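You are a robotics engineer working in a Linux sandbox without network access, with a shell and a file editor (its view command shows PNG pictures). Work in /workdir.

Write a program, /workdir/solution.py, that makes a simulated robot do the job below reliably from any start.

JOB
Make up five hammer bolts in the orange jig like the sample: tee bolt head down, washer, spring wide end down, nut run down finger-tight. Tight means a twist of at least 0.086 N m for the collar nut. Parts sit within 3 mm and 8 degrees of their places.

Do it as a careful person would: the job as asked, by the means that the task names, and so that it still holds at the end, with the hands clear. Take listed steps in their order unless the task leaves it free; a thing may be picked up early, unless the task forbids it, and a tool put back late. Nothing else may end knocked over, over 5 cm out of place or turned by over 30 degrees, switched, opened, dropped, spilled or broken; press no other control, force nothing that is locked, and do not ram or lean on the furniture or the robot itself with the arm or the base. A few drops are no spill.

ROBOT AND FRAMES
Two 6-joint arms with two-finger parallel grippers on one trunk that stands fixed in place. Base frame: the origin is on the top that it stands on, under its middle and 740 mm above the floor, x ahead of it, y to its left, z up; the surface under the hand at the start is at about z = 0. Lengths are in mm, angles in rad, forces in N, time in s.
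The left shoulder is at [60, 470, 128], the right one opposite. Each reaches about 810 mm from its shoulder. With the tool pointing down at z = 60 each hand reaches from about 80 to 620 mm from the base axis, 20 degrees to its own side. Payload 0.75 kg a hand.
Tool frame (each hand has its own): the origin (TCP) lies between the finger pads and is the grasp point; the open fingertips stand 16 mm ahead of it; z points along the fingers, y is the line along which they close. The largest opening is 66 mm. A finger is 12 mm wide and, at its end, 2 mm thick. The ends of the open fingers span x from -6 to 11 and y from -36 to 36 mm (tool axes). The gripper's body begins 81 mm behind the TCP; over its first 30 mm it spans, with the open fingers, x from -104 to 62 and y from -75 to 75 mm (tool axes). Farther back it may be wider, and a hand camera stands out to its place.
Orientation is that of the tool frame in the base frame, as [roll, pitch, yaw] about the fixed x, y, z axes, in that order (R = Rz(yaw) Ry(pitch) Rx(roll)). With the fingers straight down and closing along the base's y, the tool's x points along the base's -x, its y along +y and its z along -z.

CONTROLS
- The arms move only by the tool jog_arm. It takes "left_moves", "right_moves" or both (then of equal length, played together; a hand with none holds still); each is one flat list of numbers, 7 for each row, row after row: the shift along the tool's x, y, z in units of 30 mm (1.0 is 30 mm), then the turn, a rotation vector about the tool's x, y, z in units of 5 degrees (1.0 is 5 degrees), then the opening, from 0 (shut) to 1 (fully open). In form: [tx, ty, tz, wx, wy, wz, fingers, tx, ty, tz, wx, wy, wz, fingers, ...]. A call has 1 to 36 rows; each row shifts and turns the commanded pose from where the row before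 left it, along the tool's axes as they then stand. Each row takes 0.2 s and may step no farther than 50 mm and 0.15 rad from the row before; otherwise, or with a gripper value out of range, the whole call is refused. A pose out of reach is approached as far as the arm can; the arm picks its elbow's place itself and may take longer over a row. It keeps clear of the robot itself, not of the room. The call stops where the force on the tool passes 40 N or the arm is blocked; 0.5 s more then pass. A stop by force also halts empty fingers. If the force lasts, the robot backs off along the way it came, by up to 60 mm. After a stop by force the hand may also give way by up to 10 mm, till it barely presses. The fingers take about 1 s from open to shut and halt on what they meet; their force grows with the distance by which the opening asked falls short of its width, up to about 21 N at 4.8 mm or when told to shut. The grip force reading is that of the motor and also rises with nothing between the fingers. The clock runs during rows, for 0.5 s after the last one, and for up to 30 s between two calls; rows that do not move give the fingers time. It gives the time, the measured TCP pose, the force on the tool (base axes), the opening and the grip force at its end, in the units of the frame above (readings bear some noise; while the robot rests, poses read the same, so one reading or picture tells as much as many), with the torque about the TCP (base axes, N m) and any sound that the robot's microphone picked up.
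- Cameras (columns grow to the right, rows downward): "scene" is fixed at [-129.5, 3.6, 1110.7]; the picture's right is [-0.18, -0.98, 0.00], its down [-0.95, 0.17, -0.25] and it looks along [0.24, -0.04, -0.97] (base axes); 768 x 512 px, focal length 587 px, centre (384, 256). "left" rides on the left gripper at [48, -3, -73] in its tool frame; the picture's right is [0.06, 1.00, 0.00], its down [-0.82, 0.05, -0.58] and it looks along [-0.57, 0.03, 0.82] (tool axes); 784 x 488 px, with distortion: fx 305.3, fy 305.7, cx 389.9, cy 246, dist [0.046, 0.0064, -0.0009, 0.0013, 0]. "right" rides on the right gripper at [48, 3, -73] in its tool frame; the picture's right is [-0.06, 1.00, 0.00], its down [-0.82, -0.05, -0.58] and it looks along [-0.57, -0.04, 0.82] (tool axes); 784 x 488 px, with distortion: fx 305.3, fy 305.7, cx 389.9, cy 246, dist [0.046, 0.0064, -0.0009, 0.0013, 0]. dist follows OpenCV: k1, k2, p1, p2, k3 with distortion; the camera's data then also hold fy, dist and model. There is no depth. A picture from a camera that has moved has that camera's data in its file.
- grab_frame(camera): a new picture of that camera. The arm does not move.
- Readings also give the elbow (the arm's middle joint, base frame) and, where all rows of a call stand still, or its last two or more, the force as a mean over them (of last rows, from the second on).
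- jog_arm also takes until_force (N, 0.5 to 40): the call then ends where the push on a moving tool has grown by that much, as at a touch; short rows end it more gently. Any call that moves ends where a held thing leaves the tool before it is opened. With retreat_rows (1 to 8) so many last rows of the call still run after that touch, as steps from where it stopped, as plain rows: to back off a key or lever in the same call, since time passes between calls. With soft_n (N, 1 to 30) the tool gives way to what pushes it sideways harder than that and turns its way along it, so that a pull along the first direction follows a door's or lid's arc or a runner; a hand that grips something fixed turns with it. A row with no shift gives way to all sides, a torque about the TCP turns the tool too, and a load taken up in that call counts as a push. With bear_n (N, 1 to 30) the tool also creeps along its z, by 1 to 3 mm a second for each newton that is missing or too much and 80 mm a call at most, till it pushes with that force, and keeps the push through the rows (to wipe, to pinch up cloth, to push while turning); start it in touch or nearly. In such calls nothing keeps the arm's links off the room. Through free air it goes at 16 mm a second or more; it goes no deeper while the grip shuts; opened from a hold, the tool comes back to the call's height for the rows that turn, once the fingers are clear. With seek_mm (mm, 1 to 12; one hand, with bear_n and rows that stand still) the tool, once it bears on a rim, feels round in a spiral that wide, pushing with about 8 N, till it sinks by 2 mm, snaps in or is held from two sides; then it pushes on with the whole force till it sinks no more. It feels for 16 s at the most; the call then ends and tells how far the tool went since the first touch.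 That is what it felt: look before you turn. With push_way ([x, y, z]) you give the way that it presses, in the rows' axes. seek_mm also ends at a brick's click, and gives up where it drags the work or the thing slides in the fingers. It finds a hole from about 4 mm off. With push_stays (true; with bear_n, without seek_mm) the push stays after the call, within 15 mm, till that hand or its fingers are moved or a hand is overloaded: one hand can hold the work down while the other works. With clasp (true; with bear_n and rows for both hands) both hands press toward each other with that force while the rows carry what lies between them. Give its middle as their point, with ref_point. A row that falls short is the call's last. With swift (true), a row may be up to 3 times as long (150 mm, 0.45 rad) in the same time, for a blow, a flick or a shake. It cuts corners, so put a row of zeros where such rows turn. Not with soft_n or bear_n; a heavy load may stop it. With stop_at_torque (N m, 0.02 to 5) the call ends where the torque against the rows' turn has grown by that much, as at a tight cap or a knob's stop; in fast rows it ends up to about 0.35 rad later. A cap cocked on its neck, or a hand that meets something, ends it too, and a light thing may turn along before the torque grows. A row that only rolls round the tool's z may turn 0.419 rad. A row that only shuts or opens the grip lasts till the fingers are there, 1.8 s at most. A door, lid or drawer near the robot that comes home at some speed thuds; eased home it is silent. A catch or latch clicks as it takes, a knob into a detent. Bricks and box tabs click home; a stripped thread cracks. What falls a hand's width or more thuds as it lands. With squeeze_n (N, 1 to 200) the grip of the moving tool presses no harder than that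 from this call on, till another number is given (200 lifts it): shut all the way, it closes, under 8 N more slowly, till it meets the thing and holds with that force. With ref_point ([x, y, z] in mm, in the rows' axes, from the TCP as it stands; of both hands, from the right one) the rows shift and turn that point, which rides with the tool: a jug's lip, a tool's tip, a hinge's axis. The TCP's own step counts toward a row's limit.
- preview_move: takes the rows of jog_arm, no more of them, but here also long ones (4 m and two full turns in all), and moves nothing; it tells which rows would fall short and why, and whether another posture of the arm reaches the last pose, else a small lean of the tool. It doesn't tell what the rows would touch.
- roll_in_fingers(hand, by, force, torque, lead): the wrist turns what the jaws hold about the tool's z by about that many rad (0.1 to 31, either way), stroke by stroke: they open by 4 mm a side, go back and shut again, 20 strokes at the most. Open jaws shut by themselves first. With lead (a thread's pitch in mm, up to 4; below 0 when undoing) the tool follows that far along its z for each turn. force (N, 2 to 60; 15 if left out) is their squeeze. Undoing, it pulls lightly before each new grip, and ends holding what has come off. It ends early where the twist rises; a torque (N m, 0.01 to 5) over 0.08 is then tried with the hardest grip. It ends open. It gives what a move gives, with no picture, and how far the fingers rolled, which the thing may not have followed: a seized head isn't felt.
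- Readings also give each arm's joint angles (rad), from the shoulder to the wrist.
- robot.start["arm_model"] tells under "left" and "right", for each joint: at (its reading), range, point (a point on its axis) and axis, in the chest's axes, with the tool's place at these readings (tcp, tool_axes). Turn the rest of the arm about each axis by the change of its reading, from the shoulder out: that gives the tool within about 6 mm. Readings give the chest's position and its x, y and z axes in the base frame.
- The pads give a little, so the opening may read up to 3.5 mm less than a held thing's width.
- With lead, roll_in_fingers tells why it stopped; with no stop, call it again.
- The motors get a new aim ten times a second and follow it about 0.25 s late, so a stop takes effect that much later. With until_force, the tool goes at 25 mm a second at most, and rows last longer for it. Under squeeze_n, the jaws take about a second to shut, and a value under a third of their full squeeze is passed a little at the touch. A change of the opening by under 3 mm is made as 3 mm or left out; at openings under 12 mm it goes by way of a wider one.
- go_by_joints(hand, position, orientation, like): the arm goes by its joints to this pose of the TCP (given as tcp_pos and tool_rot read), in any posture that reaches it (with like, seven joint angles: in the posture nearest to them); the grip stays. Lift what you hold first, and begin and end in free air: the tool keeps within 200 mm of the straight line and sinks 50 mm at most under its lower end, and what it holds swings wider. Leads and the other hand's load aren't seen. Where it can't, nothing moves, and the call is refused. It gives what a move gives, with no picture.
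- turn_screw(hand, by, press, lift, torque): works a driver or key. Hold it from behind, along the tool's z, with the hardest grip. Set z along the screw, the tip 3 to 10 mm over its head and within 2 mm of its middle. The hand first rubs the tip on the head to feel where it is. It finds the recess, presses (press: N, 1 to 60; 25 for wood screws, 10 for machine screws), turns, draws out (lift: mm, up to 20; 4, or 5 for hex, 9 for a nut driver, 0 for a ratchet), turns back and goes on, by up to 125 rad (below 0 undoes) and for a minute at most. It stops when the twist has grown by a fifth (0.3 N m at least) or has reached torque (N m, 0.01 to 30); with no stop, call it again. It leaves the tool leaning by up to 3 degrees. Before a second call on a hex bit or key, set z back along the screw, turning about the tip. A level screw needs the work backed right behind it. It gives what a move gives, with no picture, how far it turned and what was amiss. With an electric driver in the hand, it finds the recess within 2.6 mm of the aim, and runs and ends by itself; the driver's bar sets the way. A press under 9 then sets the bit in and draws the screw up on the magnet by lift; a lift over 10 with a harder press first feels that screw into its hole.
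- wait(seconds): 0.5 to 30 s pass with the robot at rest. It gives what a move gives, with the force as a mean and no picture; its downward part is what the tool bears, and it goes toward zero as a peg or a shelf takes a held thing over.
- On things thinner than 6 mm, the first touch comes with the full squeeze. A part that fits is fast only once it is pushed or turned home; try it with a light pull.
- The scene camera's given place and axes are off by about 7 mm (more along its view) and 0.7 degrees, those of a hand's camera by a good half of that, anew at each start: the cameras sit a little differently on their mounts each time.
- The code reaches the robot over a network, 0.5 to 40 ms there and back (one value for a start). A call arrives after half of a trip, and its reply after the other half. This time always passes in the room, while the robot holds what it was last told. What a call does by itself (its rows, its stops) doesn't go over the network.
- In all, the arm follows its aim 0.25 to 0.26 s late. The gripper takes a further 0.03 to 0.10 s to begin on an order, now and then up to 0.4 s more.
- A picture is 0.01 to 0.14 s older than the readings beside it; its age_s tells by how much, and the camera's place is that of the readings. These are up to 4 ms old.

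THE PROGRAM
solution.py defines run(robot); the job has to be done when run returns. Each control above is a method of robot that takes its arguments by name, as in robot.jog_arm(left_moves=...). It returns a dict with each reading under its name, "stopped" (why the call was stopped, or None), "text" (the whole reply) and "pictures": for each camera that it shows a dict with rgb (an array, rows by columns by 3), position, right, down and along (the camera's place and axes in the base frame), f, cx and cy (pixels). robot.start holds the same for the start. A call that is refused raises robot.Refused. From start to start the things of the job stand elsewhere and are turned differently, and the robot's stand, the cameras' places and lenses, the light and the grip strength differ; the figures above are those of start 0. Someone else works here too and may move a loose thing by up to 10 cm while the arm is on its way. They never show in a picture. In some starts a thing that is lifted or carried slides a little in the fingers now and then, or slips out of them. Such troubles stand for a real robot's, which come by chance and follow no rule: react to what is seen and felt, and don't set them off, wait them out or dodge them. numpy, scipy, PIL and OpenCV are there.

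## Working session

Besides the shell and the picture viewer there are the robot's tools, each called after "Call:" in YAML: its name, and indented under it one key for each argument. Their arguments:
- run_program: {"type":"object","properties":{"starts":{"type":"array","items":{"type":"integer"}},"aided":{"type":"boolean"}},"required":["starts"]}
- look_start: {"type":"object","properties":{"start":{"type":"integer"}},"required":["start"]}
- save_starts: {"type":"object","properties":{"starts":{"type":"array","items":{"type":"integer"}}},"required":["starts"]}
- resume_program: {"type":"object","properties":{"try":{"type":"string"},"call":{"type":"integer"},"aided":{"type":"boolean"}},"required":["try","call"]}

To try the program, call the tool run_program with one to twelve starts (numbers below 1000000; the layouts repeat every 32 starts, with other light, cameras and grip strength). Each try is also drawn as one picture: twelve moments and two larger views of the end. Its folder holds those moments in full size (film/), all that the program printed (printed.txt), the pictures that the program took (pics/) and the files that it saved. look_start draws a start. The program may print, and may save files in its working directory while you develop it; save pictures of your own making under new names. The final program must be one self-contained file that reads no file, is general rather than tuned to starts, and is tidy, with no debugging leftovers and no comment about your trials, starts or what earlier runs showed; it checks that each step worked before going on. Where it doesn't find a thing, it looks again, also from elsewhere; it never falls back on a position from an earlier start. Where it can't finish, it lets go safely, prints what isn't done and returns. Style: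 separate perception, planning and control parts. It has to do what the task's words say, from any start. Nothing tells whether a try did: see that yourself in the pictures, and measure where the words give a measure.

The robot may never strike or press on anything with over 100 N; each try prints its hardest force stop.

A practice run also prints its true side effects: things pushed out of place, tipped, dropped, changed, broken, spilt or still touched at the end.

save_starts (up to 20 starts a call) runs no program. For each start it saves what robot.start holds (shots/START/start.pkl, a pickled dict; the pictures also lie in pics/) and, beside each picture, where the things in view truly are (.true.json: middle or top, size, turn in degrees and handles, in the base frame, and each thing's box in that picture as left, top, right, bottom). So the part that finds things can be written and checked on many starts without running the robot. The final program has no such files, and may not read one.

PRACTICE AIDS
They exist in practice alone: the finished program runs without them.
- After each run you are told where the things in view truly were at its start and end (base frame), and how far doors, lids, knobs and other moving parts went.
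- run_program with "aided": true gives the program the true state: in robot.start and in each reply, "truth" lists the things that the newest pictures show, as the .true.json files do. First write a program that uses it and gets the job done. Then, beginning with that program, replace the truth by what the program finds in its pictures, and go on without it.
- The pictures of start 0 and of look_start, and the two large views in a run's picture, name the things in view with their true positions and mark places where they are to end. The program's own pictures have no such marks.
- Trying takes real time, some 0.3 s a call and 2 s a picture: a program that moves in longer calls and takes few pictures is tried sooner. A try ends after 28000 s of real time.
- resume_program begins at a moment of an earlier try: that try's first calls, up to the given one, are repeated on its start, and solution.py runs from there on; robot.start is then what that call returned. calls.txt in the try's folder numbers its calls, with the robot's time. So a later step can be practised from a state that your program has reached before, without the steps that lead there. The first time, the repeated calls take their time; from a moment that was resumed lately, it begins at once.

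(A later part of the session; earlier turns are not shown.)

```bash
cd /workdir && cat src/d_zparts.py src/e_planning.py
```

```text
# =============================================================================
# Perception: finding the parts
# =============================================================================

FAINT, CLEAR, SURE = 0.2, 0.36, 0.5
RESTING = (4, 4, 0.3, 0.01, 0.01, 0.25)
GRIPPED = (1.5, 0.3, 1, 0.005, 0.04, 0.03)
SEATED = (3, 3, 0.03, 0.002, 0.002, 0.1)
STACKED = (3, 3, 1.5, 0.03, 0.03, 0.2)


def match(view, shape, pose, reach):
    """Slides the shape's edges over the picture by up to so many pixels.

    Returns the merit of the best place and the pose that is shifted there, level."""
    points, tangents = shape.edges(carry(inverse(pose), view.eye))
    pixels, normals = view.outline(carry(pose, points), tangents @ pose[:3, :3].T)
    step = max(2, round(reach / 7))
    steps = np.arange(-(reach // step), reach // step + 1) * step
    shifts = np.stack(np.meshgrid(steps, steps), -1).reshape(-1, 1, 2)
    moved = pixels + shifts
    merit = view.agreement(moved, normals, 0.75 * step) * view.lookup(view.near_metal, moved) - 0.15
    merit = (merit * view.shows(moved)).mean(1)
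    middle = carry(pose, points.mean(0))
    best = view.on_level(view.project(middle) + shifts[merit.argmax()], middle[2])[0]
    return merit.max(), shifted(pose, best - middle)


def edge_support(view, shape, pose):
    """How well the shape's edges agree with the picture, and the share of them that is in sight."""
    points, tangents = shape.edges(carry(inverse(pose), view.eye))
    pixels, normals = view.outline(carry(pose, points), tangents @ pose[:3, :3].T)
    shown = view.shows(pixels)
    agreement = view.agreement(pixels, normals, 0.6) * view.lookup(view.near_metal, pixels)
    return max(0.0, agreement[shown].sum()) / max(shown.sum(), 1), shown.mean()


def overlap(view, shape, pose):
    """How well the shape's silhouette coincides with the metal round it, from 0 to 1."""
    outline = view.project(carry(pose, shape.corners))
    border = max(2, round(5 * view.focal[0] / length(pose[:3, 3] - view.eye)))
    low = np.clip(outline.min(0).astype(int) - border, 0, view.size - 1)
    high = np.clip(outline.max(0).astype(int) + border + 1, low + 1, view.size)
    window = np.s_[low[1]:high[1], low[0]:high[0]]
    canvas = np.zeros(view.free[window].shape, np.uint8)
    shape.paint(canvas, lambda points: np.int32((view.project(carry(pose, points)) - low) * 2 ** FINE_BITS))
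    inside, metal = canvas * view.free[window], view.metal[window]
    return (inside * metal).sum() / (np.maximum(inside, metal).sum() + 1)


def likeness(view, shape, pose):
    agreement, shown = edge_support(view, shape, pose)
    return np.sqrt(agreement) * overlap(view, shape, pose) * min(1.0, shown / 0.75)


def fit_shape(views, shape, pose, spread, radii=(4, 2.5, 2)):
    """The pose near the given one that puts the shape's edges on those of the pictures."""
    step = np.zeros(6)
    for radius in radii:
        now, traces = nudged(pose, step), []
        for view in views:
            points, tangents = shape.edges(carry(inverse(now), view.eye))
            pixels, normals = view.outline(carry(now, points), tangents @ now[:3, :3].T)
            edges, seen = view.trace(pixels, normals, radius, any_edge)
            seen &= view.agreement(edges, normals, 0.6) > 0.2
            traces.append((view, points[seen], edges[seen], normals[seen]))

        def misses(x):
            return np.concatenate([((view.project(carry(nudged(pose, x), points)) - edges) * normals).sum(1)
                                   for view, points, edges, normals in traces])

        step = fit_edges(misses, step, POSE_STEPS, spread, max(radius / 3, 0.8), rounds=2)[0]
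    return nudged(pose, step)


def spots(view):
    """The pixels where a patch of metal of about a part's size lies."""
    scale = view.focal[0] / view.eye[2]
    edgy = cv2.dilate(length(view.edge_field(0.6)), np.ones((int(6 * scale) + 1,) * 2)) > 0.5
    metal = cv2.morphologyEx(view.metal, cv2.MORPH_OPEN, np.ones((2, 2))) * edgy
    density = cv2.GaussianBlur(metal, (0, 0), 11 * scale) - 0.7 * cv2.blur(view.metal, (int(70 * scale),) * 2)
    peaks = (density == cv2.dilate(density, np.ones((int(28 * scale),) * 2))) & (density > 0.12)
    peaks = np.argwhere(peaks)[:, ::-1].astype(float)
    return peaks[view.shows(peaks, 10)]


def headings(kind, tilt):
    """The headings worth trying for a part that rests at this tilt."""
    if 0 < tilt < np.pi:
        return np.arange(16) * np.pi / 8
    count = {BOLT: 8, WASHER: 1, SPRING: 8, NUT: 3}[kind]
    return np.arange(count) / count * kind.period


def fitted(views, kind, pose, spread=RESTING):
    pose = fit_shape(views, kind.shape, pose, spread)
    return Part(kind, pose, likeness(views[-1], kind.shape, pose))


def refined(view, part):
    """A part fitted anew to a very close picture, and rated by its edges alone."""
    shape = part.kind.shape
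    pose = fit_shape([view], shape, part.pose, RESTING)
    if part.kind in (BOLT, NUT) and part.upright:
        spins = [pose @ frame(rotation=turn(spin * DEGREE * Z)) for spin in range(-16, 17, 2)]
        pose = fit_shape([view], shape, max(spins, key=lambda pose: edge_support(view, shape, pose)), RESTING, (2.5, 2))
    return Part(part.kind, pose, edge_support(view, shape, pose)[0])


def identify(view, pixel, fixtures, reach=13.0):
    """The parts, of any kind and however they rest, that best explain the picture near the pixel."""
    tries = []
    for kind in KINDS:
        for tilt in kind.rests:
            middle = Part(kind, kind.resting(tilt, 0, 0 * Z)).middle[2]
            for height in fixtures.supports(kind, view.on_level(pixel, middle + RACK_PLATE)[0]):
                place = view.on_level(pixel, middle + height)[0] - middle * Z
                pixels = int(reach * view.focal[0] / (view.eye[2] - middle))
                found = [match(view, kind.shape, kind.resting(tilt, heading, place), pixels)
                         for heading in headings(kind, tilt)]
                found.sort(key=lambda item: -item[0])
                tries += [Part(kind, pose, likeness(view, kind.shape, pose)) for _, pose in found[:2]]
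    tries.sort(key=lambda part: -part.score)
    return sorted((fitted([view], part.kind, part.pose) for part in tries[:7]), key=merit, reverse=True)


def confirmed(views, part):
    """The part as fitted to, and rated by, all the pictures that have it in plain sight."""
    shape = part.kind.shape
    views = [view for view in views if length((part.middle - view.eye)[:2]) < 1.2 * view.eye[2]
             and view.shows(view.project(carry(part.pose, shape.corners))).mean() > 0.8]
    if len(views) < 2:
        return Part(part.kind, part.pose, 0.85 * part.score)
    pose = fit_shape(views, shape, part.pose, RESTING, (3, 2))
    scores = sorted(likeness(view, shape, fit_shape([view], shape, pose, (1, 1, 0.1, 0.01, 0.01, 0.01), (2,)))
                    for view in views)
    return Part(part.kind, pose, np.mean(scores[-max(2, len(scores) - 1):]))


def merit(part):
    """The score, less for a part that does not stand as such parts mostly do."""
    return part.score * (1.0 if part.tilt < 0.3 else 0.85)


def covers(part, view, pixel):
    outline = cv2.convexHull(view.project(carry(part.pose, part.kind.shape.corners)).astype(np.float32))
    return cv2.pointPolygonTest(outline, tuple(pixel), True) > -2


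def find_parts(views, fixtures, allowed, known=()):
    """The loose parts, besides the known ones, that the pictures show at allowed places, the surest first."""
    found = []
    for view in views:
        for pixel in spots(view):
            place = view.on_level(pixel, 12)[0]
            if (not allowed(place) or length((place - view.eye)[:2]) > 1.1 * view.eye[2]
                    or any(covers(part, view, pixel) for part in [*known, *(p for p in found if p.score > SURE)])):
                continue
            tries = [part for part in identify(view, pixel, fixtures) if part.score > FAINT]
            found += sorted((confirmed(views, part) for part in tries[:5]), key=merit)[-1:]
    parts = []
    for part in sorted(found, key=merit, reverse=True):
        if part.score > FAINT and all(length((part.middle - other.middle)[:2]) > 22 for other in [*known, *parts]):
            parts.append(part)
    return parts


class Imprint:
    """The edges that a part shows in one close picture, set back onto its shape."""

    def __init__(self, view, part):
        view = view.seen_from(inverse(part.pose) @ view.pose)
        canvas = np.zeros(view.free.shape, np.uint8)
        part.kind.shape.paint(canvas, lambda points: np.int32(view.project(points) * 2 ** FINE_BITS))
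        ridges = cv2.Canny(np.uint8(view.colour.clip(0, 255)), 25, 50, L2gradient=True) > 0
        pixels = np.argwhere(ridges & view.free & (cv2.dilate(canvas, np.ones((5, 5))) > 0))[::2, ::-1]
        known = part.kind.shape.edges(view.eye)[0]
        depths = length(known - view.eye)[length(pixels[:, None] - view.project(known)).argmin(1)]
        doubled = view.lookup(view.edge_field(0.6), pixels)
        angles = np.arctan2(doubled[:, 1], doubled[:, 0]) / 2
        self.points = view.eye + unit(view.rays(pixels)) * depths[:, None]
        self.tangents = np.c_[-np.sin(angles), np.cos(angles)] @ view.pose[:3, :2].T

    def edges(self, eye):
        return self.points, self.tangents

    def support(self, view, pose, blur):
        pixels, normals = view.outline(carry(pose, self.points), self.tangents @ pose[:3, :3].T)
        shown = view.shows(pixels)
        return view.agreement(pixels, normals, blur)[shown].sum() / max(shown.sum(), 0.7 * len(shown))


def find_again(view, part, others, spread):
    """A part by its imprint: near its last pose, or near one of the others if that fits clearly better."""
    others = sorted(others, key=lambda pose: -part.imprint.support(view, pose, 1.5))
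    poses = [fit_shape([view], part.imprint, pose, spread) for pose in [part.pose] + others[:4]]
    scores = np.array([part.imprint.support(view, pose, 0.6) for pose in poses])
    best = np.argmax(scores * [1.1, 1, 1, 1, 1])
    return replace(part, pose=poses[best], score=scores[best])


def find_held(view, held):
    """The held part in the tool frame, allowing for a slide or a swivel between the pads."""
    pivot = frame([PAD_MIDDLE, 0, FINGERTIP - held.kind.bite])
    slides = [z * Z for z in range(-4, 14)] + [x * X + z * Z for x in (-6, -4, -2, 2, 4, 6) for z in (0, 4)]
    slips = [nudged(pivot, np.r_[slide, swivel * Y]) @ inverse(pivot) @ held.pose
             for slide, swivel in itertools.product(slides, np.arange(-5, 6) * 5 * DEGREE)]
    return find_again(view.seen_from(inverse(view.tool) @ view.pose), held, slips, GRIPPED)


def find_seated(view, part, pocket):
    """A part that has just been let go, supposing that it has come to rest in its seat."""
    seated = frame(pocket + part.kind.seat * Z, turn(np.cross(part.pose[:3, 2], Z)) @ part.pose[:3, :3])
    others = [shifted(seated, [x, y, 0]) for x in range(-4, 5) for y in range(-4, 5)]
    return find_again(view, part.at(seated), others, SEATED)


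def find_stacked(view, kind, pocket, heights):
    """The part of this kind that best fits the picture on the pocket's axis, at one of the heights."""
    spins = [np.pi / 2] if kind is BOLT else headings(kind, 0)
    tries = [match(view, kind.shape, frame(pocket + height * Z, turn(spin * Z)), 6)
             for height in heights for spin in spins]
    tries.sort(key=lambda item: -item[0])
    return max((fitted([view], kind, pose, STACKED) for _, pose in tries[:3]), key=lambda part: part.score)


def read_stack(view, pocket):
    """The parts that a pocket holds, from the bolt up."""
    stack = []
    for kind in KINDS:
        part = find_stacked(view, kind, pocket, kind.seat + np.arange(0, 11 if kind is NUT else 1, 2.5))
        note("stacked", kind.name, part.score, part.pose[:3, 3] - pocket - kind.seat * Z)
        stack.append(part)
    count = max([i + 1 for i, part in enumerate(stack) if part.score > 0.4] + [0])
    return stack[:count]


# =============================================================================
# Planning: reach, clearance and paths
# =============================================================================

FULL_OPENING = 66.0
FINGERTIP = 16.0
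WRIST_BEHIND = 200.0
WRIST_REACH = 598.0
EASY_REACH = 586.0
ELBOW_OUTWARD = 36.0
HAND_OUTWARD = 105.0


def upright(heading):
    """The tool's rotation with the fingers down and the camera looking toward the heading."""
    return turn(heading * Z) @ POINTING_DOWN


def elbow_room(chain, joints):
    """How much farther the elbow may swing out; a wall stands beside the robot's left foot."""
    return abs(chain.shoulder[1]) + ELBOW_OUTWARD - chain.elbow(joints)[1]


def joints_at(model, pose, reach=EASY_REACH):
    """The joint angles for a world pose in the elbow-up posture, or None."""
    chain = model.chain
    wrist = carry(inverse(model.base) @ pose, -WRIST_BEHIND * Z) - chain.shoulder
    if not 130 < length(wrist) < reach:
        return None
    waist, fold = bearing(wrist), 2 * np.arccos(length(wrist) / (WRIST_REACH + 10))
    shoulder, elbow = np.arctan2(length(wrist[:2]), wrist[2]) - fold / 2 - 0.2, fold + 0.2
    roll = wrapped(bearing(-pose[:3, 0] @ model.base[:3, :3]) - waist)
    sense = np.sign(chain.axes[0, 2])
    seed = np.array([sense * waist, shoulder, elbow, 0, np.pi - shoulder - elbow, -sense * roll])
    joints = model.joints_for(pose, seed)
    if joints is None:
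        return None
    joints[5] = wrapped(joints[5])
    easy = reach == EASY_REACH
    inside = (abs(joints - chain.limits.mean(1)) < np.ptp(chain.limits, axis=1) / 2 - (0.1 if easy else 0)).all()
    tucked = elbow_room(chain, joints) > (0 if easy else -12)
    return joints if inside and tucked and abs(joints[3]) < 1.3 and joints[4] > 0.25 else None


def joint_path(model, start, pose, pace):
    """Joint angles, row by row, that swing the tool round the shoulder to the pose, or None."""
    goal = joints_at(model, pose, WRIST_REACH)
    if goal is None:
        return None
    ends = np.array([model.tool(start)[:3, 3], pose[:3, 3]]) - model.shoulder
    radii, angles = length(ends[:, :2]), np.unwrap(np.arctan2(ends[:, 1], ends[:, 0]))
    way = length([np.diff(radii)[0], radii.max() * np.diff(angles)[0], np.diff(ends[:, 2])[0]])
    twist = abs(goal - start)[[0, 3, 5]].sum() + abs((goal - start)[[1, 2, 4]].sum())
    count = int(np.ceil(1.3 * max(way / pace, twist / 0.11, 0.1)))
    path = []
    for share in np.arange(1, count + 1) / count:
        share -= 0.3 * np.sin(2 * np.pi * share) / (2 * np.pi)
        mix = np.array([1 - share, share])
        seed = mix @ [start, goal]
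        position = model.shoulder + mix @ radii * toward(mix @ angles) + mix @ ends[:, 2] * Z
        joints = model.joints_for(frame(position, model.tool(seed)[:3, :3]), seed)
        path.append(seed if joints is None else joints)
    return path


def finger_balls(opening):
    rows = []
    for up, thick in ((0, 3), (8, 6), (18, 10), (30, 15), (42, 20), (55, 28), (70, 42)):
        across = np.linspace(-6 - 0.15 * up, 9 + 0.22 * up, 3)
        rows += [[x, side * (opening / 2 + y), FINGERTIP - up, up / 14]
                 for x in across for y in (0, thick) for side in (-1, 1)]
    return np.array(rows)


def body_balls():
    grid = list(itertools.product(np.linspace(-98, 56, 8), np.linspace(-69, 69, 7)))
    rim = [(x, y) for x, y in grid if x in (-98, 56) or abs(y) == 69]
    camera = [[x, y, -68, 10] for x in (40, 58) for y in (-16, 16)]
    return np.array([[x, y, -84, 9] for x, y in grid] + [[x, y, -150, 9] for x, y in rim] + camera)


def hand_balls(opening, held=None):
    """Balls (x, y, z, radius) in the tool frame that outline the hand and what it holds."""
    balls = [finger_balls(opening), body_balls()]
    if held is not None:
        corners = carry(held.pose, held.kind.shape.corners[::2])
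        balls.append(np.c_[corners, np.zeros(len(corners))])
    return np.vstack(balls)


def robot_blocks(models):
    """The camera mast and the arms' feet."""
    mast = np.mean([model.base[:3, 3] for model in models], axis=0)
    blocks = [post(mast, 55, 80), post(mast - 10 * X, 36, 1000)]
    for model in models:
        blocks += [post(model.shoulder, 108, 20), post(model.shoulder, 68, 85), post(model.shoulder, 48, 200),
                   post(model.shoulder - 130 * X, 70, 75)]
    return blocks


class Space:
    """The free space among a set of obstacles, for one arm."""

    def __init__(self, model, blocks):
        self.model, self.blocks = model, np.array(blocks)

    def clearance(self, pose, balls):
        """How far the balls stay from the obstacles and from the side of the bench."""
        points = carry(pose, balls[:, :3])
        extents = points @ FACES.T
        near = self.blocks[(extents.min(0) - self.blocks).max(1) < 45]
        apart = (extents[:, None] - near).max(2).min(1, initial=45)
        sideways = abs(carry(inverse(self.model.base), points)[:, 1]) - abs(self.model.chain.shoulder[1])
        return (np.minimum(apart, HAND_OUTWARD - sideways) - balls[:, 3]).min()

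    def admits(self, pose, balls, margin):
        above_table = (carry(pose, balls[:, :3])[:, 2] - balls[:, 3]).min()
        return min(above_table, self.clearance(pose, balls)) >= margin and joints_at(self.model, pose) is not None

    def raised(self, pose, height):
        """The pose at that height, moved toward or from the shoulder until the arm can take it."""
        outward = unit((pose[:3, 3] - self.model.shoulder) * [1, 1, 0])
        for shift in sorted(range(-120, 161, 20), key=abs):
            moved = shifted(pose, shift * outward + max(0.0, height - pose[2, 3]) * Z)
            if joints_at(self.model, moved) is not None:
                return moved
        return None

    def route(self, start, goal, balls, pace):
        """The joint path to the goal at the lowest height that is clear, or None."""
        begin = self.model.tool(start)
        margin = min(12.0, self.clearance(begin, balls) - 1.5, self.clearance(goal, balls) - 1.5)
        outward = unit((begin[:3, 3] + goal[:3, 3] - 2 * self.model.shoulder) * [1, 1, 0])
        between = frame(self.model.shoulder * [1, 1, 0] + 330 * outward, upright(bearing(outward)))
        for detour, height in itertools.product((False, True), (0, 95, 120, 150, 185, 230, 280)):
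            stops = [begin, between, goal] if detour else [begin, goal]
            stops = [self.raised(stop, height) for stop in stops if stop[2, 3] < height - 5] + [goal]
            path = self.through(start, stops, pace)
            if path and all(self.passes(joints, balls, margin) for joints in path):
                return path
        return None

    def through(self, start, stops, pace):
        path = [start]
        for stop in stops:
            leg = None if stop is None else joint_path(self.model, path[-1], stop, pace)
            if leg is None:
                return None
            path += leg + leg[-1:]
        return path[1:-1]

    def passes(self, joints, balls, margin):
        tucked = elbow_room(self.model.chain, joints) > -15
        return tucked and self.clearance(self.model.tool(joints), balls) >= margin

    def viewpoint(self, target, distance, rotation, slant):
        """A tool pose, leaning if it must, that sees the target so far off the tool's axis, or None."""
        across = np.cross(unit((target - self.model.shoulder) * [1, 1, 0]), Z)
        aim = self.model.seat[:3, 3] + distance * turn(-slant * Y) @ Z
        for lean in (0, 0.12, -0.12, 0.25, -0.25, 0.38, -0.38, 0.5, -0.5, 0.62, 0.75):
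            leaned = turn(lean * across) @ rotation
            pose = frame(target - leaned @ aim, leaned)
            if self.admits(pose, hand_balls(FULL_OPENING), 12):
                return pose
        return None
```

```bash
cd /workdir && cat src/e_zmoves.py src/f_control.py
```

```text
# =============================================================================
# Planning: how to take a part and how to set it down
# =============================================================================

PAD_MIDDLE = 2.0
SLACK = 16.0
BOLT_TIP = BOLT.seat + BOLT.height
CRUISE = BOLT_TIP + 12
FINGERTIPS = finger_balls(0)[:12]
ALL_ROUND = np.arange(12) * np.pi / 6
LEANS = np.array([0, 8, -8, 16, -16, 25, -25, 35, -35, 45, -45, 55, -55]) * DEGREE


@dataclass
class Move:
    """A part, and the tool's poses when it takes it and when it lets it go."""

    part: Part
    grasp: np.ndarray
    release: np.ndarray

    @property
    def held(self):
        """The part in the tool frame."""
        return self.part.at(inverse(self.grasp) @ self.part.pose)

    def adapted(self, part):
        """The same move for the part as it has been seen since, or None if that differs too much."""
        old, shift = self.part, part.middle - self.part.middle
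        axis, period = (2, 2 * np.pi) if old.lying else (0, old.kind.period if old.kind in (BOLT, NUT) else 1e-9)
        swing = wrapped(bearing(part.pose[:3, axis]) - bearing(old.pose[:3, axis]), period)
        if part.kind is not old.kind or abs(part.tilt - old.tilt) > 0.3 or length(shift) > 7 or abs(swing) > 0.55:
            return None
        return Move(part, frame(part.middle, turn(swing * Z)) @ shifted(self.grasp, -old.middle), self.release)


def lean_of(pose):
    return np.arccos(np.clip(-pose[2, 2], -1, 1))


def lowest(pose, balls):
    return (carry(pose, balls[:, :3])[:, 2] - balls[:, 3]).min()


def above(pose, held=None):
    """The pose over this one from which the hand can move off; a hand that leans much also draws back."""
    back = 0.6 * pose[:3, 2] * [-1, -1, 0] * (lean_of(pose) > 0.5)
    return shifted(pose, max(20.0, CRUISE - lowest(pose, hand_balls(0, held))) * (Z + back))


def leaning(heading, lean):
    return turn(heading * Z) @ turn(lean * Y) @ POINTING_DOWN


def heading_of(pose):
    return bearing(np.cross(pose[:3, 1], Z))


def grasps(part, ground):
    """The tool's poses with the pads well on the part and the fingertips clear of the ground; with costs."""
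    kind = part.kind
    if part.lying:
        headings = [(0, bearing(part.pose[:3, 2]) + spin) for spin in (0, np.pi)]
    else:
        usual = ALL_ROUND[::2] if kind is NUT else ALL_ROUND
        spins = [(0, spin) for spin in usual] + [(8, spin) for spin in ALL_ROUND + np.pi / 12]
        headings = [(cost, bearing(part.pose[:3, 0]) + spin) for cost, spin in spins]
    for (cost, heading), lean in itertools.product(headings, LEANS):
        rotation = leaning(heading, lean)
        pad = [0.0 if kind is NUT else PAD_MIDDLE, 0, FINGERTIP - kind.bite]
        pose = frame(carry(part.pose, part.grip * Z) - rotation @ pad, rotation)
        yield cost, shifted(pose, max(0.0, ground + 0.4 - lowest(pose, FINGERTIPS)) * Z)


def standing_lean(held):
    """The tool's lean at which the held part stands upright."""
    return np.arctan2(held.pose[0, 2], -held.pose[2, 2])


def seated(held, rotation, pocket):
    """The tool's pose at which the held part sits over the pocket, with about that rotation."""
    if held.kind is not NUT:
        axis = rotation @ held.pose[:3, 2]
        rotation = turn(np.cross(axis, Z)) @ rotation
    if held.kind is BOLT:
        rotation = turn(wrapped(np.pi / 2 - bearing(rotation @ held.pose[:3, 0]), np.pi) * Z) @ rotation
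    return frame(pocket + held.kind.seat * Z - rotation @ held.pose[:3, 3], rotation)


def onto_pocket(held, pocket):
    """The tool's poses that seat an upright part over the pocket."""
    lean = standing_lean(held)
    if abs(lean) < (0.03 if held.kind is NUT else 0.3):
        for heading in (0, np.pi) if held.kind is BOLT else ALL_ROUND:
            yield 0.0, seated(held, leaning(heading, lean), pocket)


def lowered(held, rotation, spot):
    """The tool's pose that has the held part over the spot and as low as the hand allows."""
    pose = frame(spot - rotation @ held.middle, rotation)
    balls = hand_balls(0)
    low = min(carry(pose @ held.pose, held.kind.shape.corners)[:, 2].min(),
              lowest(pose, FINGERTIPS), lowest(pose, balls[len(FINGERTIPS):]) - 4)
    return shifted(pose, (0.5 - low) * Z)


def onto_table(held, spot):
    """The tool's poses that stand the part on the spot, or bring it nearer to standing; with costs."""
    standing = standing_lean(held)
    tilts = [(0, 0), (held.kind.rights_from, 6)] + [(95 * DEGREE, 30)] * int(abs(standing) > 2)
    for tilt, cost in tilts if abs(standing) > 0.9 else tilts[:1]:
        lean = standing - np.sign(standing) * tilt
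        if abs(lean) < LEANS.max() + 0.02:
            pose = lowered(held, leaning(0, lean), 0 * Z)
            fall = Part(held.kind, pose @ held.pose).floor
            for heading in ALL_ROUND:
                yield cost + fall / 2, frame(spot, turn(heading * Z)) @ pose


def strain(model, pose):
    """How awkward a pose is for the arm: leaning, and looking back at the shoulder."""
    twist = wrapped(heading_of(pose) - bearing(pose[:3, 3] - model.shoulder))
    return (lean_of(pose) / (12 * DEGREE)) ** 2 + (twist / (100 * DEGREE)) ** 2


def approachable(space, pose, opening, margin, held):
    """Whether the hand can come down to the pose and go up from it."""
    balls, top = hand_balls(opening), above(pose, held)
    return (lowest(pose, balls[len(FINGERTIPS):]) > 2
            and all(space.clearance(shifted(pose, share * (top - pose)[:3, 3]), balls) >= margin
                    for share in np.linspace(0, 1, 4))
            and joints_at(space.model, top) is not None and joints_at(space.model, pose) is not None)


def plan_move(space, part, ground, releases, allowed):
    """The easiest move that takes the part and lets it go at one of releases(held), or None.

    The arm has the last word on each pose by allowed(pose)."""
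    options = []
    for effort, grasp in grasps(part, ground):
        if joints_at(space.model, grasp) is not None:
            effort += strain(space.model, grasp)
            options += [(effort + cost + strain(space.model, release), Move(part, grasp, release))
                        for cost, release in releases(Move(part, grasp, grasp).held)]
    options.sort(key=lambda option: option[0])
    known = {}

    def works(pose, margin, held):
        key = (margin, np.round(pose * [50, 50, 50, 0.5]).astype(int).tobytes())
        if key not in known:
            known[key] = approachable(space, pose, part.width + SLACK, margin, held) and allowed(pose)
        return known[key]

    for margin, (_, move) in itertools.product((7.0, 2.0), options):
        if works(move.grasp, margin, move.held) and works(move.release, margin, move.held):
            return move
    return None


def free_spots(models, obstacles, near):
    """Free places on the table, first those that lie nearest to both arms and to a place."""
    grid = np.stack(np.meshgrid(np.arange(-240, 150, 20.0), np.arange(-400, 400, 25.0), [0]), -1).reshape(-1, 3)
    room = np.min([outside(obstacle, grid) for obstacle in obstacles], axis=0)
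    reach = np.max([length((grid - model.shoulder)[:, :2]) for model in models], axis=0)
    cost = reach + 0.05 * length(grid - near) - np.minimum(room, 75)
    chosen = []
    for spot in grid[np.argsort(cost)][room[np.argsort(cost)] > 45]:
        if all(length(spot - other) > 45 for other in chosen):
            chosen.append(spot)
    return chosen[:10]


# =============================================================================
# Control: one arm
# =============================================================================

OUT_OF_REACH = "out of reach"


class Setback(Exception):
    """A step did not work out."""


class Lost(Setback):
    """A part is not where it was thought to be."""


class Arm:
    """Moves one arm to poses in the world frame and looks through its camera."""

    ROWS_PER_CALL = 36
    MOST_TRIM = np.array([5, 16, 16, 5, 6, 6]) * 1e-3

    def __init__(self, robot, side):
        self.robot, self.side, self.reading = robot, side, robot.start
        self.outward = 1 if side == "left" else -1
        self.chain = Chain(robot.start["arm_model"][side], robot.start["chest position"])
        self.model = Calibration(self.chain, inverse(self.read_pose) @ View(robot.start["pictures"][side]).given)
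        self.command = self.read_pose
        self.opening = self.fingers = self.grip_gap = FULL_OPENING
        self.held = None
        self.gains = None
        self.trim = np.zeros(6)
        self.adrift = True
        self.failed_at = []

    def read(self, name):
        return self.reading[f"{self.side}_{name}"]

    @property
    def read_pose(self):
        return frame(self.read("tcp_pos"), Rotation.from_euler("xyz", self.read("tool_rot")).as_matrix())

    @property
    def joints(self):
        return self.chain.sharpen(np.array(self.read("joint angles"))[Chain.MOVING], self.read_pose)

    @property
    def pose(self):
        return self.model.tool(self.joints)

    @property
    def wrist(self):
        """The last joint's angle, counted clockwise as seen from the arm."""
        return self.joints[5] * np.sign(self.chain.axes[5] @ self.chain.tool[:3, 2])

    @property
    def gap(self):
        return self.read("gripper_width")

    @property
    def twist(self):
        """The torque against a clockwise roll of the hand, with the wrist's friction."""
        return -np.dot(self.read("torque"), self.read_pose[:3, 2])

    def friction(self, joints):
        """How far the joints sag from their aim at rest, and how far either side of that they stick."""
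        reach = length((self.chain.pose(joints)[:3, 3] - self.chain.shoulder)[:2])
        sag = np.array([0.3, 0.046 * reach, 7.0, -0.6, -0.3, 0.0]) * 1e-3
        return sag + self.trim, np.array([2.6, 5 + 0.031 * reach, 7.0, 1.2, 3.1, 3.6]) * 1e-3

    def aim_for(self, joints):
        """The commanded pose that holds the arm at these joint angles."""
        return self.chain.pose(joints - self.friction(joints)[0])

    def distance(self, pose):
        return length(pose[:3, 3] - self.pose[:3, 3])

    def check_grip(self):
        if self.held and (self.gap < 0.6 * self.grip_gap or "left the tool" in (self.reading["stopped"] or "")):
            name, self.held = self.held.kind.name, None
            raise Lost(f"a {name} slipped out of the fingers")

    def look(self, tag=None):
        """A picture, placed in the world, with the joints and the tool's pose at that moment."""
        view = View(self.robot.grab_frame(camera=self.side)["pictures"][self.side])
        view.joints = self.joints
        view.free = past_fingers(view, self.model.seat, self.gap)
        if self.gains is None:
            self.gains = np.float32(white_balance(view))
        view.gains = self.gains
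        return self.place(view)

    def place(self, view):
        view.tool = self.model.tool(view.joints)
        view.pose = view.tool @ self.model.seat
        return view

    def rows(self, commands):
        """The rows for these commanded poses, none too long; the fingers move first."""
        rows = [np.zeros(6)] if self.opening != self.fingers else []
        for command in commands:
            step = difference(inverse(self.command) @ command, np.eye(4))
            most = 0.41 if length(step[:5]) < 1e-7 else 0.145
            count = int(max(length(step[:3]) / 48, length(step[3:]) / most)) + 1
            origin = self.command
            for share in np.arange(1, count + 1) / count:
                pose = origin @ nudged(np.eye(4), share * step)
                rows.append(difference(inverse(self.command) @ pose, np.eye(4)))
                self.command = pose
        self.fingers = self.opening
        return rows

    def moves(self, rows):
        """The argument that gives the robot these rows."""
        rows = [[*row[:3] / 30, *row[3:] / (5 * DEGREE), self.opening / FULL_OPENING] for row in rows]
        return {f"{self.side}_moves": np.round(rows, 6).ravel().tolist()}

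    def jog(self, commands, **options):
        """Plays commanded poses, one a row. Returns why the arm stopped short, or None."""
        rows = self.rows(commands)
        for first in range(0, len(rows), self.ROWS_PER_CALL):
            try:
                self.reading = self.robot.jog_arm(**self.moves(rows[first:first + self.ROWS_PER_CALL]), **options)
            except self.robot.Refused as refusal:
                self.lose_command()
                raise Setback(f"a move was refused ({refusal})") from refusal
            if self.reading["stopped"] or OUT_OF_REACH in self.reading["text"]:
                self.lose_command()
                return self.reading["stopped"] or OUT_OF_REACH
        return None

    def lose_command(self):
        """After a stop, the robot's commanded pose is only known roughly."""
        self.command, self.adrift = self.aim_for(self.joints), True

    def allows(self, pose):
        """Whether the robot would bring the hand down to the pose, and has not failed there before."""
        if any(length(difference(pose, other) / [8, 8, 8, 0.2, 0.2, 0.2]) < 1 for other in self.failed_at):
            return False
        if length((pose[:3, 3] - self.model.shoulder)[:2]) > 260:
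            return True
        start, goal = self.joints, joints_at(self.model, pose)
        poses = [shifted(self.chain.pose(start + share * (goal - start)), (60 + 90 * np.sin(np.pi * share)) * Z)
                 for share in np.arange(1, 7) / 6]
        inward = unit((self.chain.shoulder - poses[-1][:3, 3]) * [1, 1, 0])
        poses += [shifted(self.chain.pose(goal), 4 * inward + height * Z) for height in (25, -3)]
        rows = [difference(inverse(a) @ b, np.eye(4)) for a, b in zip([self.command] + poses, poses)]
        try:
            short = re.search(r"fall short: row ([\d, ]+)", self.robot.preview_move(**self.moves(rows))["text"])
        except self.robot.Refused:
            return True
        return not short or str(len(rows)) not in re.findall(r"\d+", short[1])

    def restart(self):
        """Makes the commanded pose known again, in free air."""
        self.command, self.adrift = self.aim_for(self.joints), False
        with contextlib.suppress(self.robot.Refused):
            self.reading = self.robot.go_by_joints(
                hand=self.side, position=self.command[:3, 3].tolist(), like=np.insert(self.joints, 2, 0).tolist(),
                orientation=Rotation.from_matrix(self.command[:3, :3]).as_euler("xyz").tolist())

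    def follow(self, path, free=True, **options):
        """Leads the joints along a path, commanding ahead of it by their friction and sag."""
        path = np.array(path)
        ways = np.clip(np.diff(path, axis=0, prepend=[self.joints]) / 7e-4, -1, 1)
        if len(path) > 2:
            ways[-1] = np.clip((path[-1] - path[-3]) / 7e-4, -1, 1)
        sags, bands = np.swapaxes([self.friction(joints) for joints in path], 0, 1)
        commands = [self.chain.pose(aim) for aim in path - sags + ways * bands]
        commands += [commands[-1], self.aim_for(path[-1])] if free else []
        stop = self.jog(commands, **options)
        self.check_grip()
        if free and not stop:
            learnt = self.trim + 0.3 * np.clip(self.joints - path[-1], -0.01, 0.01)
            self.trim = np.clip(learnt, -self.MOST_TRIM, self.MOST_TRIM)
        return stop

    def go(self, pose, pace=12, **options):
        """Moves the short way to a pose nearby."""
        path = joint_path(self.model, self.joints, pose, pace)
        if path is None:
            raise Setback(f"a pose is beyond the {self.side} arm's reach")
        return self.follow(path, **options)

    def travel(self, pose, blocks):
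        """Moves to a pose through free air, past the obstacles."""
        balls = hand_balls(max(self.gap, self.opening), self.held)
        for _ in range(3):
            if self.adrift:
                self.restart()
            path = Space(self.model, blocks).route(self.joints, pose, balls, pace=20 if self.held else 28)
            if path is None:
                raise Setback(f"the {self.side} arm finds no clear way")
            if not self.follow(path) and self.distance(pose) < 12:
                return
            self.adrift = True
        raise Setback(f"the {self.side} arm was stopped on its way")

    def settle(self, pose, across=0.6, upright=1.0, tries=6):
        """Corrects the pose until the tool stands within so many millimetres of it."""
        for _ in range(tries):
            miss = difference(pose, self.pose)
            if length(miss[:2]) < across and abs(miss[2]) < upright and length(miss[3:]) < 0.8 * DEGREE:
                return True
            joints = self.model.joints_for(pose, self.joints)
            if joints is None or self.follow([joints]):
                break
        return False

    def press(self, pose, depth):
        """Lowers the tool from just over the pose until it bears lightly on what is there."""
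        joints = self.model.joints_for(shifted(pose, -depth * Z), self.joints)
        return OUT_OF_REACH if joints is None else self.follow([(joints + self.joints) / 2, joints], free=False)

    def roll(self, angle, pace=0.4, **options):
        """Turns the hand about its own axis."""
        count = int(np.ceil(abs(angle) / pace))
        shares = np.arange(1, count + 1) / count
        origin, begin = self.command, self.wrist
        stop = self.jog([origin @ frame(rotation=turn(share * angle * Z)) for share in shares], **options)
        if stop:
            self.command = origin @ frame(rotation=turn((self.wrist - begin) * Z))
        return stop

    def rest(self):
        self.reading = self.robot.wait(seconds=0.5)
        return self

    def set_opening(self, opening):
        self.opening = opening
        self.jog([self.command])
        return self.gap
```

```bash
cd /workdir && cat src/g_bench.py src/h_handling.py
```

```text
# =============================================================================
# Control: getting to know the bench
# =============================================================================

# Views of the jig: distance along it, range, heading, lean along it and lean across it.
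CALIBRATION_VIEWS = ((90, 260, -0.35, 0, 0), (110, 210, 0.35, 0, 0), (90, 240, 0, -0.45, 0),
                     (110, 210, -0.3, 0, -0.3), (100, 220, 0, 0, 0.35), (120, 200, -1.1, 0, 0),
                     (120, 220, -2.0, -0.2, 0), (100, 210, -2.9, 0, 0), (150, 300, -1.2, -0.6, 0),
                     (40, 190, 0, 0, 0))
SURVEY_HEADINGS = (0.0, -0.35, 0.35, 0.0, -0.9)


class Bench:
    """Both arms and what is known of the things round them."""

    def __init__(self, robot):
        self.robot = robot
        self.arms = [Arm(robot, "left"), Arm(robot, "right")]
        self.fixtures = None
        self.loose = []
        self.stacks = [[] for _ in POCKETS]
        self.tight = set()
        self.unsure = set()
        self.stale = True
        self.surveys = 0
        self.active = None

    def obstacles(self, without=None):
        """All that stands on the bench, but for one part and the pegs or rails round it."""
        parts = [part for part in self.loose + sum(self.stacks, []) if part is not without]
        racks = [np.r_[rack[:-1], RACK_PLATE] if without and outside(rack, without.middle) < 0 else rack
                 for rack in self.fixtures.racks]
        return (robot_blocks([arm.model for arm in self.arms]) + racks + self.fixtures.stands
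                + [obstacle for part in parts for obstacle in blocks_of(part)])

    def blocks(self, arm):
        """The obstacles for travel; a bolt may have been stood anywhere."""
        anywhere = post(arm.model.shoulder, 900, BOLT.height)
        return [anywhere] + (self.obstacles() if self.fixtures else robot_blocks([arm.model]))

    def space(self, arm):
        return Space(arm.model, self.blocks(arm))

    def nearest_arms(self, place):
        return sorted(self.arms, key=lambda arm: length(arm.model.shoulder - place))

    def park(self, arm):
        arm.travel(arm.model.base @ frame([290, arm.outward * 440, 210], upright(0)), self.blocks(arm))

    def use(self, arm):
        """Gives the bench to this arm."""
        if self.active not in (None, arm):
            self.park(self.active)
        self.active = arm

    def view_of(self, arm, target, distance, rotation, slant=9 * DEGREE, tag=None):
        """A picture of the target, or None if the camera can't be taken there."""
        pose = self.space(arm).viewpoint(target, distance, rotation, slant)
        if pose is None:
            return None
        self.use(arm)
        arm.opening = FULL_OPENING
        arm.travel(pose, self.blocks(arm))
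        return arm.look(tag)

    def sight_jig(self, arm, view):
        """Improves the arm's calibration by the jig in this picture."""
        doubt = arm.model.doubt(view.joints, np.clip(view.eye, -JIG_HALF[1], JIG_HALF[1]) * Y)
        empty = [pocket for pocket, stack in zip(POCKETS, self.stacks) if not stack]
        found = fit_jig(view, empty, 2.5 * doubt * view.focal[0] / view.eye[2] + 6)
        if found:
            arm.model.add(view.joints, *found)
            arm.place(view)
        return bool(found)

    def sight_fingers(self, arm, view, reach):
        found = fit_fingers(view, arm.model.seat, arm.gap, reach)
        if found:
            arm.model.add(None, *found)
            view.free = past_fingers(view, arm.model.seat, arm.gap)
            arm.place(view)
        return bool(found)

    def find_jig(self, arm, guesses):
        """Looks at the guesses (poses in the base frame) until the whole jig is in one picture."""
        guesses = list(guesses)
        for _ in range(12):
            if not guesses:
                break
            arm.model.anchor(guesses.pop(0))
            view = self.view_of(arm, arm.outward * 70 * Y, 340, upright(0))
            if view is None or not self.sight_fingers(arm, view, 10):
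                continue
            view.pose = inverse(arm.model.base) @ view.pose
            patch = orange_patch(view)
            if patch is None:
                continue
            if patch[1] < 1.7 * JIG_HALF[1]:
                guesses.insert(1 if length(difference(patch[0], inverse(arm.model.base))[:3]) < 25 else 0, patch[0])
                continue
            arm.model.anchor(patch[0])
            if self.sight_fingers(arm, view, 10) and self.sight_jig(arm, view):
                return
        raise Setback("the jig was not found")

    def calibrate(self):
        for arm in self.arms:
            self.park(arm)
        patch = orange_patch(View(self.robot.grab_frame(camera="scene")["pictures"]["scene"]))
        guesses = ([patch[0]] if patch else []) + [frame([x, 0, 0]) for x in (300, 200, 400, 250, 350)]
        for arm in self.arms:
            self.use(arm)
            self.find_jig(arm, guesses)
            guesses.insert(0, inverse(arm.model.base))
            sightings = 0
            for index, (along, distance, heading, lean_along, lean_across) in enumerate(CALIBRATION_VIEWS):
                rotation = turn([arm.outward * lean_along, lean_across, 0]) @ upright(arm.outward * heading)
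                view = self.view_of(arm, arm.outward * along * Y, distance, rotation)
                sightings += view is not None and self.sight_jig(arm, view)
                if view is not None and index < 3:
                    self.sight_fingers(arm, view, 0)
            if sightings < 5:
                raise Setback(f"the {arm.side} camera sees too little of the jig")

    def sweep(self, arm, heading):
        """Pictures that cover the arm's half of the bench."""
        base = arm.model.base
        for x, lean in ((-20, 0.3), (90, 0.15), (200, 0), (310, 0), (420, 0), (530, -0.15)):
            rotation = base[:3, :3] @ turn(lean * Y) @ upright(heading)
            view = self.view_of(arm, carry(base, [x, arm.outward * 240, 0]), 330, rotation)
            if view is not None:
                yield view

    def may_hold_parts(self, place):
        """Whether a loose part can lie at this place of the bench."""
        x, y, _ = carry(inverse(self.arms[0].model.base), place)
        robot = robot_blocks([arm.model for arm in self.arms])
        return (-70 < x < 660 and abs(y) < 560 and not self.fixtures.holds_sample(place)
                and all(outside(obstacle, place) > 0 for obstacle in robot)
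                and all(length((place - pocket)[:2]) > 30 for pocket, stack in zip(POCKETS, self.stacks) if stack))

    def survey(self):
        """Looks over the whole bench for the loose parts, each time from other sides."""
        heading = SURVEY_HEADINGS[self.surveys % len(SURVEY_HEADINGS)]
        arms = sorted(self.arms, key=lambda arm: arm is not self.active)
        views = [view for arm in arms for view in self.sweep(arm, arm.outward * heading)]
        self.fixtures = self.fixtures or find_fixtures(views)
        self.loose = find_parts(views, self.fixtures, self.may_hold_parts)
        note("SURVEY", *[f"{p.kind.name[0]}{p.score:.2f}" + ("" if p.upright else f"/{p.tilt / DEGREE:.0f}") for p in self.loose])
        self.surveys += 1
        self.stale = False

    def inspect(self, index):
        """Looks at what a pocket holds."""
        pocket = POCKETS[index]
        arm = self.nearest_arms(pocket)[0]
        view = self.view_of(arm, pocket + 45 * Z, 180, upright(-0.2 * arm.outward), 47 * DEGREE, tag="stack")
        if view is None:
            raise Setback("a pocket can't be looked at")
        self.sight_jig(arm, view)
        stack = read_stack(view, pocket)
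        note("STACK", index, len(self.stacks[index]), len(stack))
        self.stale |= len(stack) < len(self.stacks[index])
        self.stacks[index] = stack
        self.unsure.discard(index)


# =============================================================================
# Control: handling the parts
# =============================================================================

GENTLY = {"until_force": 25}
OFF_CENTRE = {BOLT: 3.0, WASHER: 2.0, SPRING: 1.7}
LEAD = 1.75
STROKE = 5 * np.pi / 3
WRIST_RANGE = 2.9
NUT_PERCH = BOLT_TIP - 3.8
NUT_GRIP = FINGERTIP + 4.8
NUT_OPENING = 31.0
FINGER_TIGHT = 0.2


class Hands(Bench):
    """Takes parts up, sets them down and runs nuts down, and checks each of these steps."""

    def sight_loose(self, view, part):
        """Brings a loose part up to date by a close picture, or strikes it off."""
        self.loose.remove(part)
        found = identify(view, view.project(part.middle), self.fixtures)[0]
        note("loose", found.kind.name, found.score, found.middle - part.middle, found.floor, found.tilt / DEGREE)
        if found.score < CLEAR:
            raise (Lost if part.score > CLEAR else Setback)(f"a {part.kind.name} is not where it was seen")
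        self.loose = [other for other in self.loose if length(other.middle - found.middle) > 15] + [found]
        return found

    def sight_neighbours(self, view, part):
        """Adds the parts that have newly turned up beside this one. Returns whether there are any."""
        found = find_parts([view], self.fixtures, known=self.loose,
                           allowed=lambda place: length(place - part.middle) < 85 and self.may_hold_parts(place))
        found = [other for other in found if other.score > CLEAR]
        note("neighbours", *[(p.kind.name, p.middle.round(), round(p.score, 2)) for p in found]) if found else None
        self.loose += found
        return bool(found)

    def sight_held(self, arm, view):
        found = find_held(view, arm.held)
        note("held", found.score, difference(found.pose, arm.held.pose) * [1, 1, 1, 57, 57, 57])
        if found.score < 0.3:
            raise Setback(f"the {found.kind.name} is not seen as it was gripped")
        arm.held = found

    def close_on(self, arm, part):
        """Shuts the fingers on a part that lies between them."""
        if not -4.5 < arm.set_opening(0) - part.width < 2.5:
            raise Lost(f"the fingers did not close on the {part.kind.name}")
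        held = part.at(inverse(arm.pose) @ part.pose)
        arm.held, arm.grip_gap = held.at(shifted(held.pose, -held.middle[1] * Y)), arm.gap

    def let_go(self, arm):
        """Opens the fingers. Returns the part where it was let go."""
        part, arm.held = arm.held.at(arm.pose @ arm.held.pose), None
        arm.set_opening(min(FULL_OPENING, arm.gap + SLACK))
        return part

    def rise(self, arm):
        """Lifts the hand to where it can move off; straight up as far as the arm reaches."""
        top = above(arm.pose, arm.held)
        lift = top[2, 3] - arm.pose[2, 3]
        if joints_at(arm.model, top, WRIST_REACH) is None:
            top = self.space(arm).raised(arm.pose, top[2, 3])
        stop = arm.jog([shifted(arm.command, (lift + 10) * Z)]) if top is None else arm.go(top)
        if stop and stop != OUT_OF_REACH:
            raise Setback(f"the {arm.side} hand does not come up")

    def take(self, arm, move):
        """Picks the part up. Returns False if things lie otherwise than planned."""
        self.use(arm)
        arm.opening = FULL_OPENING
        arm.failed_at.append(move.grasp)
        arm.travel(above(move.grasp), self.blocks(arm))
        arm.failed_at.pop()
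        view = arm.look("hover")
        known = self.sight_loose(view, move.part)
        move = move.adapted(known)
        if self.sight_neighbours(view, known) or move is None:
            return False
        arm.failed_at.append(move.grasp)
        arm.opening = known.width + SLACK
        stop = arm.go(shifted(move.grasp, 4 * Z), **GENTLY)
        if stop or not arm.settle(move.grasp, upright=0.8) and arm.distance(move.grasp) > 3.5:
            raise (Setback if stop == OUT_OF_REACH else Lost)(f"the hand does not get down to a {known.kind.name}")
        view = arm.look("low")
        part = refined(view, known)
        note("low", part.score, part.middle - known.middle, difference(move.grasp, arm.pose)[:3])
        move = move.adapted(part)
        if part.score < 0.27 or move is None:
            raise Lost(f"the {part.kind.name} has gone from between the fingers")
        part.imprint = Imprint(view, part)
        arm.settle(move.grasp, across=1.5, upright=1.5)
        self.close_on(arm, part)
        self.loose.remove(known)
        arm.failed_at.pop()
        self.rise(arm)
        return True

    def stand_aside(self, arm, release):
        """Sets the held part down on the table, and looks how it has come to rest."""
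        spot = carry(release, arm.held.middle) * [1, 1, 0]
        arm.travel(above(release, arm.held), self.blocks(arm))
        arm.go(shifted(release, 16 * Z))
        found = find_held(arm.look("aside"), arm.held)
        note("held", found.score, difference(found.pose, arm.held.pose) * [1, 1, 1, 57, 57, 57])
        arm.held = found if found.score > FAINT else arm.held
        release = lowered(arm.held, release[:3, :3], spot)
        if not arm.go(shifted(release, 3 * Z), pace=6, **GENTLY):
            arm.press(release, 2)
        part = self.let_go(arm)
        self.loose.append(part)
        self.rise(arm)
        self.sight_loose(arm.look("stood"), part)

    def line_up(self, arm, release, index):
        """Brings the held part just over the mouth of a pocket, or the tip of the bolt in it.

        Returns the tool's pose that seats it."""
        kind = arm.held.kind
        height = (JIG_TOP if kind is BOLT else BOLT_TIP) + 3.5 - kind.seat
        if kind is BOLT:
            arm.go(shifted(release, (height + 10) * Z))
        self.sight_jig(arm, view := arm.look("over"))
        self.sight_held(arm, view)
        release = seated(arm.held, release[:3, :3], POCKETS[index])
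        if arm.held.at(release @ arm.held.pose).tilt > 7 * DEGREE or lean_of(release) > 0.45:
            raise Setback(f"the {kind.name} has slid in the fingers")
        entry = shifted(release, height * Z)
        arm.go(entry)
        if not (arm.settle(entry, upright=1.8) or arm.settle(entry, across=1.2, upright=2.8)):
            raise Setback(f"the {kind.name} does not come over its place")
        note("entry", difference(arm.pose, entry)[:3])
        self.unsure.add(index)
        return release

    def lower_into_seat(self, arm, release):
        """Lowers the held part until it rests in its seat, or the fingertips are just over the jig."""
        drop = JIG_TOP + 1.5 - lowest(release, FINGERTIPS)
        release = shifted(release, max(0.0, drop) * Z)
        stop = arm.go(shifted(release, 2.5 * Z), pace=6, **GENTLY)
        if not stop:
            arm.settle(shifted(release, 2 * Z), across=0.8, upright=2.0, tries=3)
        if not stop and arm.pose[2, 3] - release[2, 3] < 6:
            stop = arm.press(release, 2.5 if drop < -2.5 else 0.0)
        note("down", difference(arm.pose, release)[:3], stop)
        if stop or arm.pose[2, 3] - release[2, 3] > 4.5:
            raise Setback(f"the {arm.held.kind.name} does not go down")

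    def put_on(self, arm, release, index):
        """Puts the held bolt into a pocket, or the held washer or spring over the bolt there."""
        kind, pocket = arm.held.kind, POCKETS[index]
        arm.travel(above(release, arm.held), self.blocks(arm))
        release = self.line_up(arm, release, index)
        for again in (True, True, True, False):
            self.lower_into_seat(arm, release)
            part = self.let_go(arm)
            part = find_seated(arm.look("seated"), part, pocket)
            off = (part.pose[:3, 3] - pocket) * [1, 1, 0]
            note("seated", part.score, off)
            if part.score < (0.3 if kind is SPRING else 0.38) or length(off) > (3 if kind is BOLT else 5.5):
                raise Lost(f"the {kind.name} is not seen in its seat")
            if length(off) < OFF_CENTRE[kind] or not again:
                break
            arm.settle(shifted(release, off + max(0.0, JIG_TOP + 0.5 - lowest(release, FINGERTIPS)) * Z), across=1.2)
            self.close_on(arm, part)
            release = seated(arm.held, release[:3, :3], pocket)
        self.rise(arm)
        self.stacks[index].append(part)
        self.unsure.discard(index)

    def start_nut(self, arm, release, index):
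        """Sets the held nut on the bolt's tip."""
        arm.travel(above(release, arm.held), self.blocks(arm))
        for _ in range(4):
            release = self.line_up(arm, frame(rotation=upright(heading_of(arm.pose))), index)
            arm.go(shifted(release, (NUT_PERCH - 1.5 - NUT.seat) * Z), pace=3)
            self.sight_held(arm, arm.look("pressed"))
            nut = arm.held.at(arm.pose @ arm.held.pose)
            note("pressed", nut.pose[:3, 3] - POCKETS[index], nut.tilt / DEGREE)
            if nut.pose[2, 3] < BOLT_TIP - 1.5 and length((nut.pose[:3, 3] - POCKETS[index])[:2]) < 3:
                arm.held = None
                self.stacks[index].append(nut)
                return
            arm.go(shifted(release, (BOLT_TIP + 6 - NUT.seat) * Z))
        raise Setback("the nut does not sink on to the bolt's tip")

    def return_to_nut(self, arm, index):
        """Brings the open hand round a nut that has been left loose on its bolt."""
        pocket, nut = POCKETS[index], self.stacks[index][-1]
        grasp = frame(pocket + (nut.pose[2, 3] + NUT_GRIP) * Z, upright(bearing(pocket - arm.model.shoulder)))
        self.use(arm)
        self.unsure.add(index)
        arm.opening = NUT_OPENING + 6
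        arm.travel(above(grasp), self.blocks(arm))
        if arm.go(grasp, **GENTLY):
            raise Setback("the hand does not get down to a nut on its bolt")

    def sight_nut(self, arm, index, height):
        """Opens the fingers and finds the nut between them, which should be at about that height."""
        pocket = POCKETS[index]
        arm.set_opening(NUT_OPENING)
        nut = find_stacked(arm.look("turned"), NUT, pocket, [height])
        off = nut.pose[:3, 3] - pocket
        note("nut", nut.score, off - NUT.seat * Z, height - NUT.seat, nut.tilt / DEGREE, wrapped(bearing(nut.pose[:3, 0]) - heading_of(arm.pose), NUT.period) / DEGREE)
        if nut.score < 0.3 or length(off[:2]) > 3:
            raise Lost("the nut is not seen on its bolt")
        self.stacks[index][-1] = nut
        return nut

    def grip_nut(self, arm, nut, index):
        """Winds the open hand back and shuts it on two flats of a nut; bears on one that has not taken yet."""
        back = NUT.period / 2 - WRIST_RANGE - arm.wrist
        arm.roll(back + wrapped(heading_of(arm.pose) - back - bearing(nut.pose[:3, 0]), NUT.period))
        grasp = frame(POCKETS[index] + (nut.pose[2, 3] + NUT_GRIP) * Z, upright(heading_of(arm.pose)))
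        if not (arm.settle(grasp, upright=0.9) or arm.settle(grasp, across=1.2, upright=1.6)):
            raise Setback("the hand does not come round the nut")
        if not -3 < arm.set_opening(0) - nut.width < 3:
            raise Setback("the fingers did not close on the nut's flats")
        if nut.pose[2, 3] > NUT_PERCH - 2:
            arm.press(arm.pose, 1.5)

    def turn_nut(self, arm, pace):
        """One stroke. Returns how far the hand turned, and whether the nut is tight."""
        begin, gap = arm.wrist, arm.gap
        stop = arm.roll(min(STROKE, WRIST_RANGE - 0.2 - begin), pace, stop_at_torque=0.08)
        note("stroke", arm.wrist - begin, arm.twist, arm.gap - gap, arm.pose[2, 3], stop and "stop")
        for _ in range(10 if stop or arm.twist > 0.12 else 0):
            if arm.twist > FINGER_TIGHT and arm.rest().twist > FINGER_TIGHT or arm.gap > gap + 0.7:
                return arm.wrist - begin, True
            if arm.wrist < WRIST_RANGE:
                arm.roll(0.03 if arm.twist > 0.1 else 0.05)
            note("step", arm.wrist - begin, arm.twist, arm.gap - gap)
        return arm.wrist - begin, False

    def run_down(self, arm, index):
        """Turns the nut that is between the fingers down, stroke by stroke, until it is finger-tight."""
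        nut = self.sight_nut(arm, index, min(self.stacks[index][-1].pose[2, 3], NUT_PERCH))
        height, tight = nut.pose[2, 3], False
        for _ in range(14):
            self.grip_nut(arm, nut.at(shifted(nut.pose, (height - nut.pose[2, 3]) * Z)), index)
            turned, tight = self.turn_nut(arm, 0.4 if height > NUT.seat + 3.5 else 0.18)
            height = max(NUT.seat, height - turned / (2 * np.pi) * LEAD)
            nut = self.sight_nut(arm, index, height)
            height = (height + nut.pose[2, 3]) / 2
            if tight:
                break
        if not tight or abs(nut.pose[2, 3] - NUT.seat) > 2:
            raise Setback("the nut does not run down to the spring")
        self.rise(arm)
        self.tight.add(index)
        self.unsure.discard(index)
```

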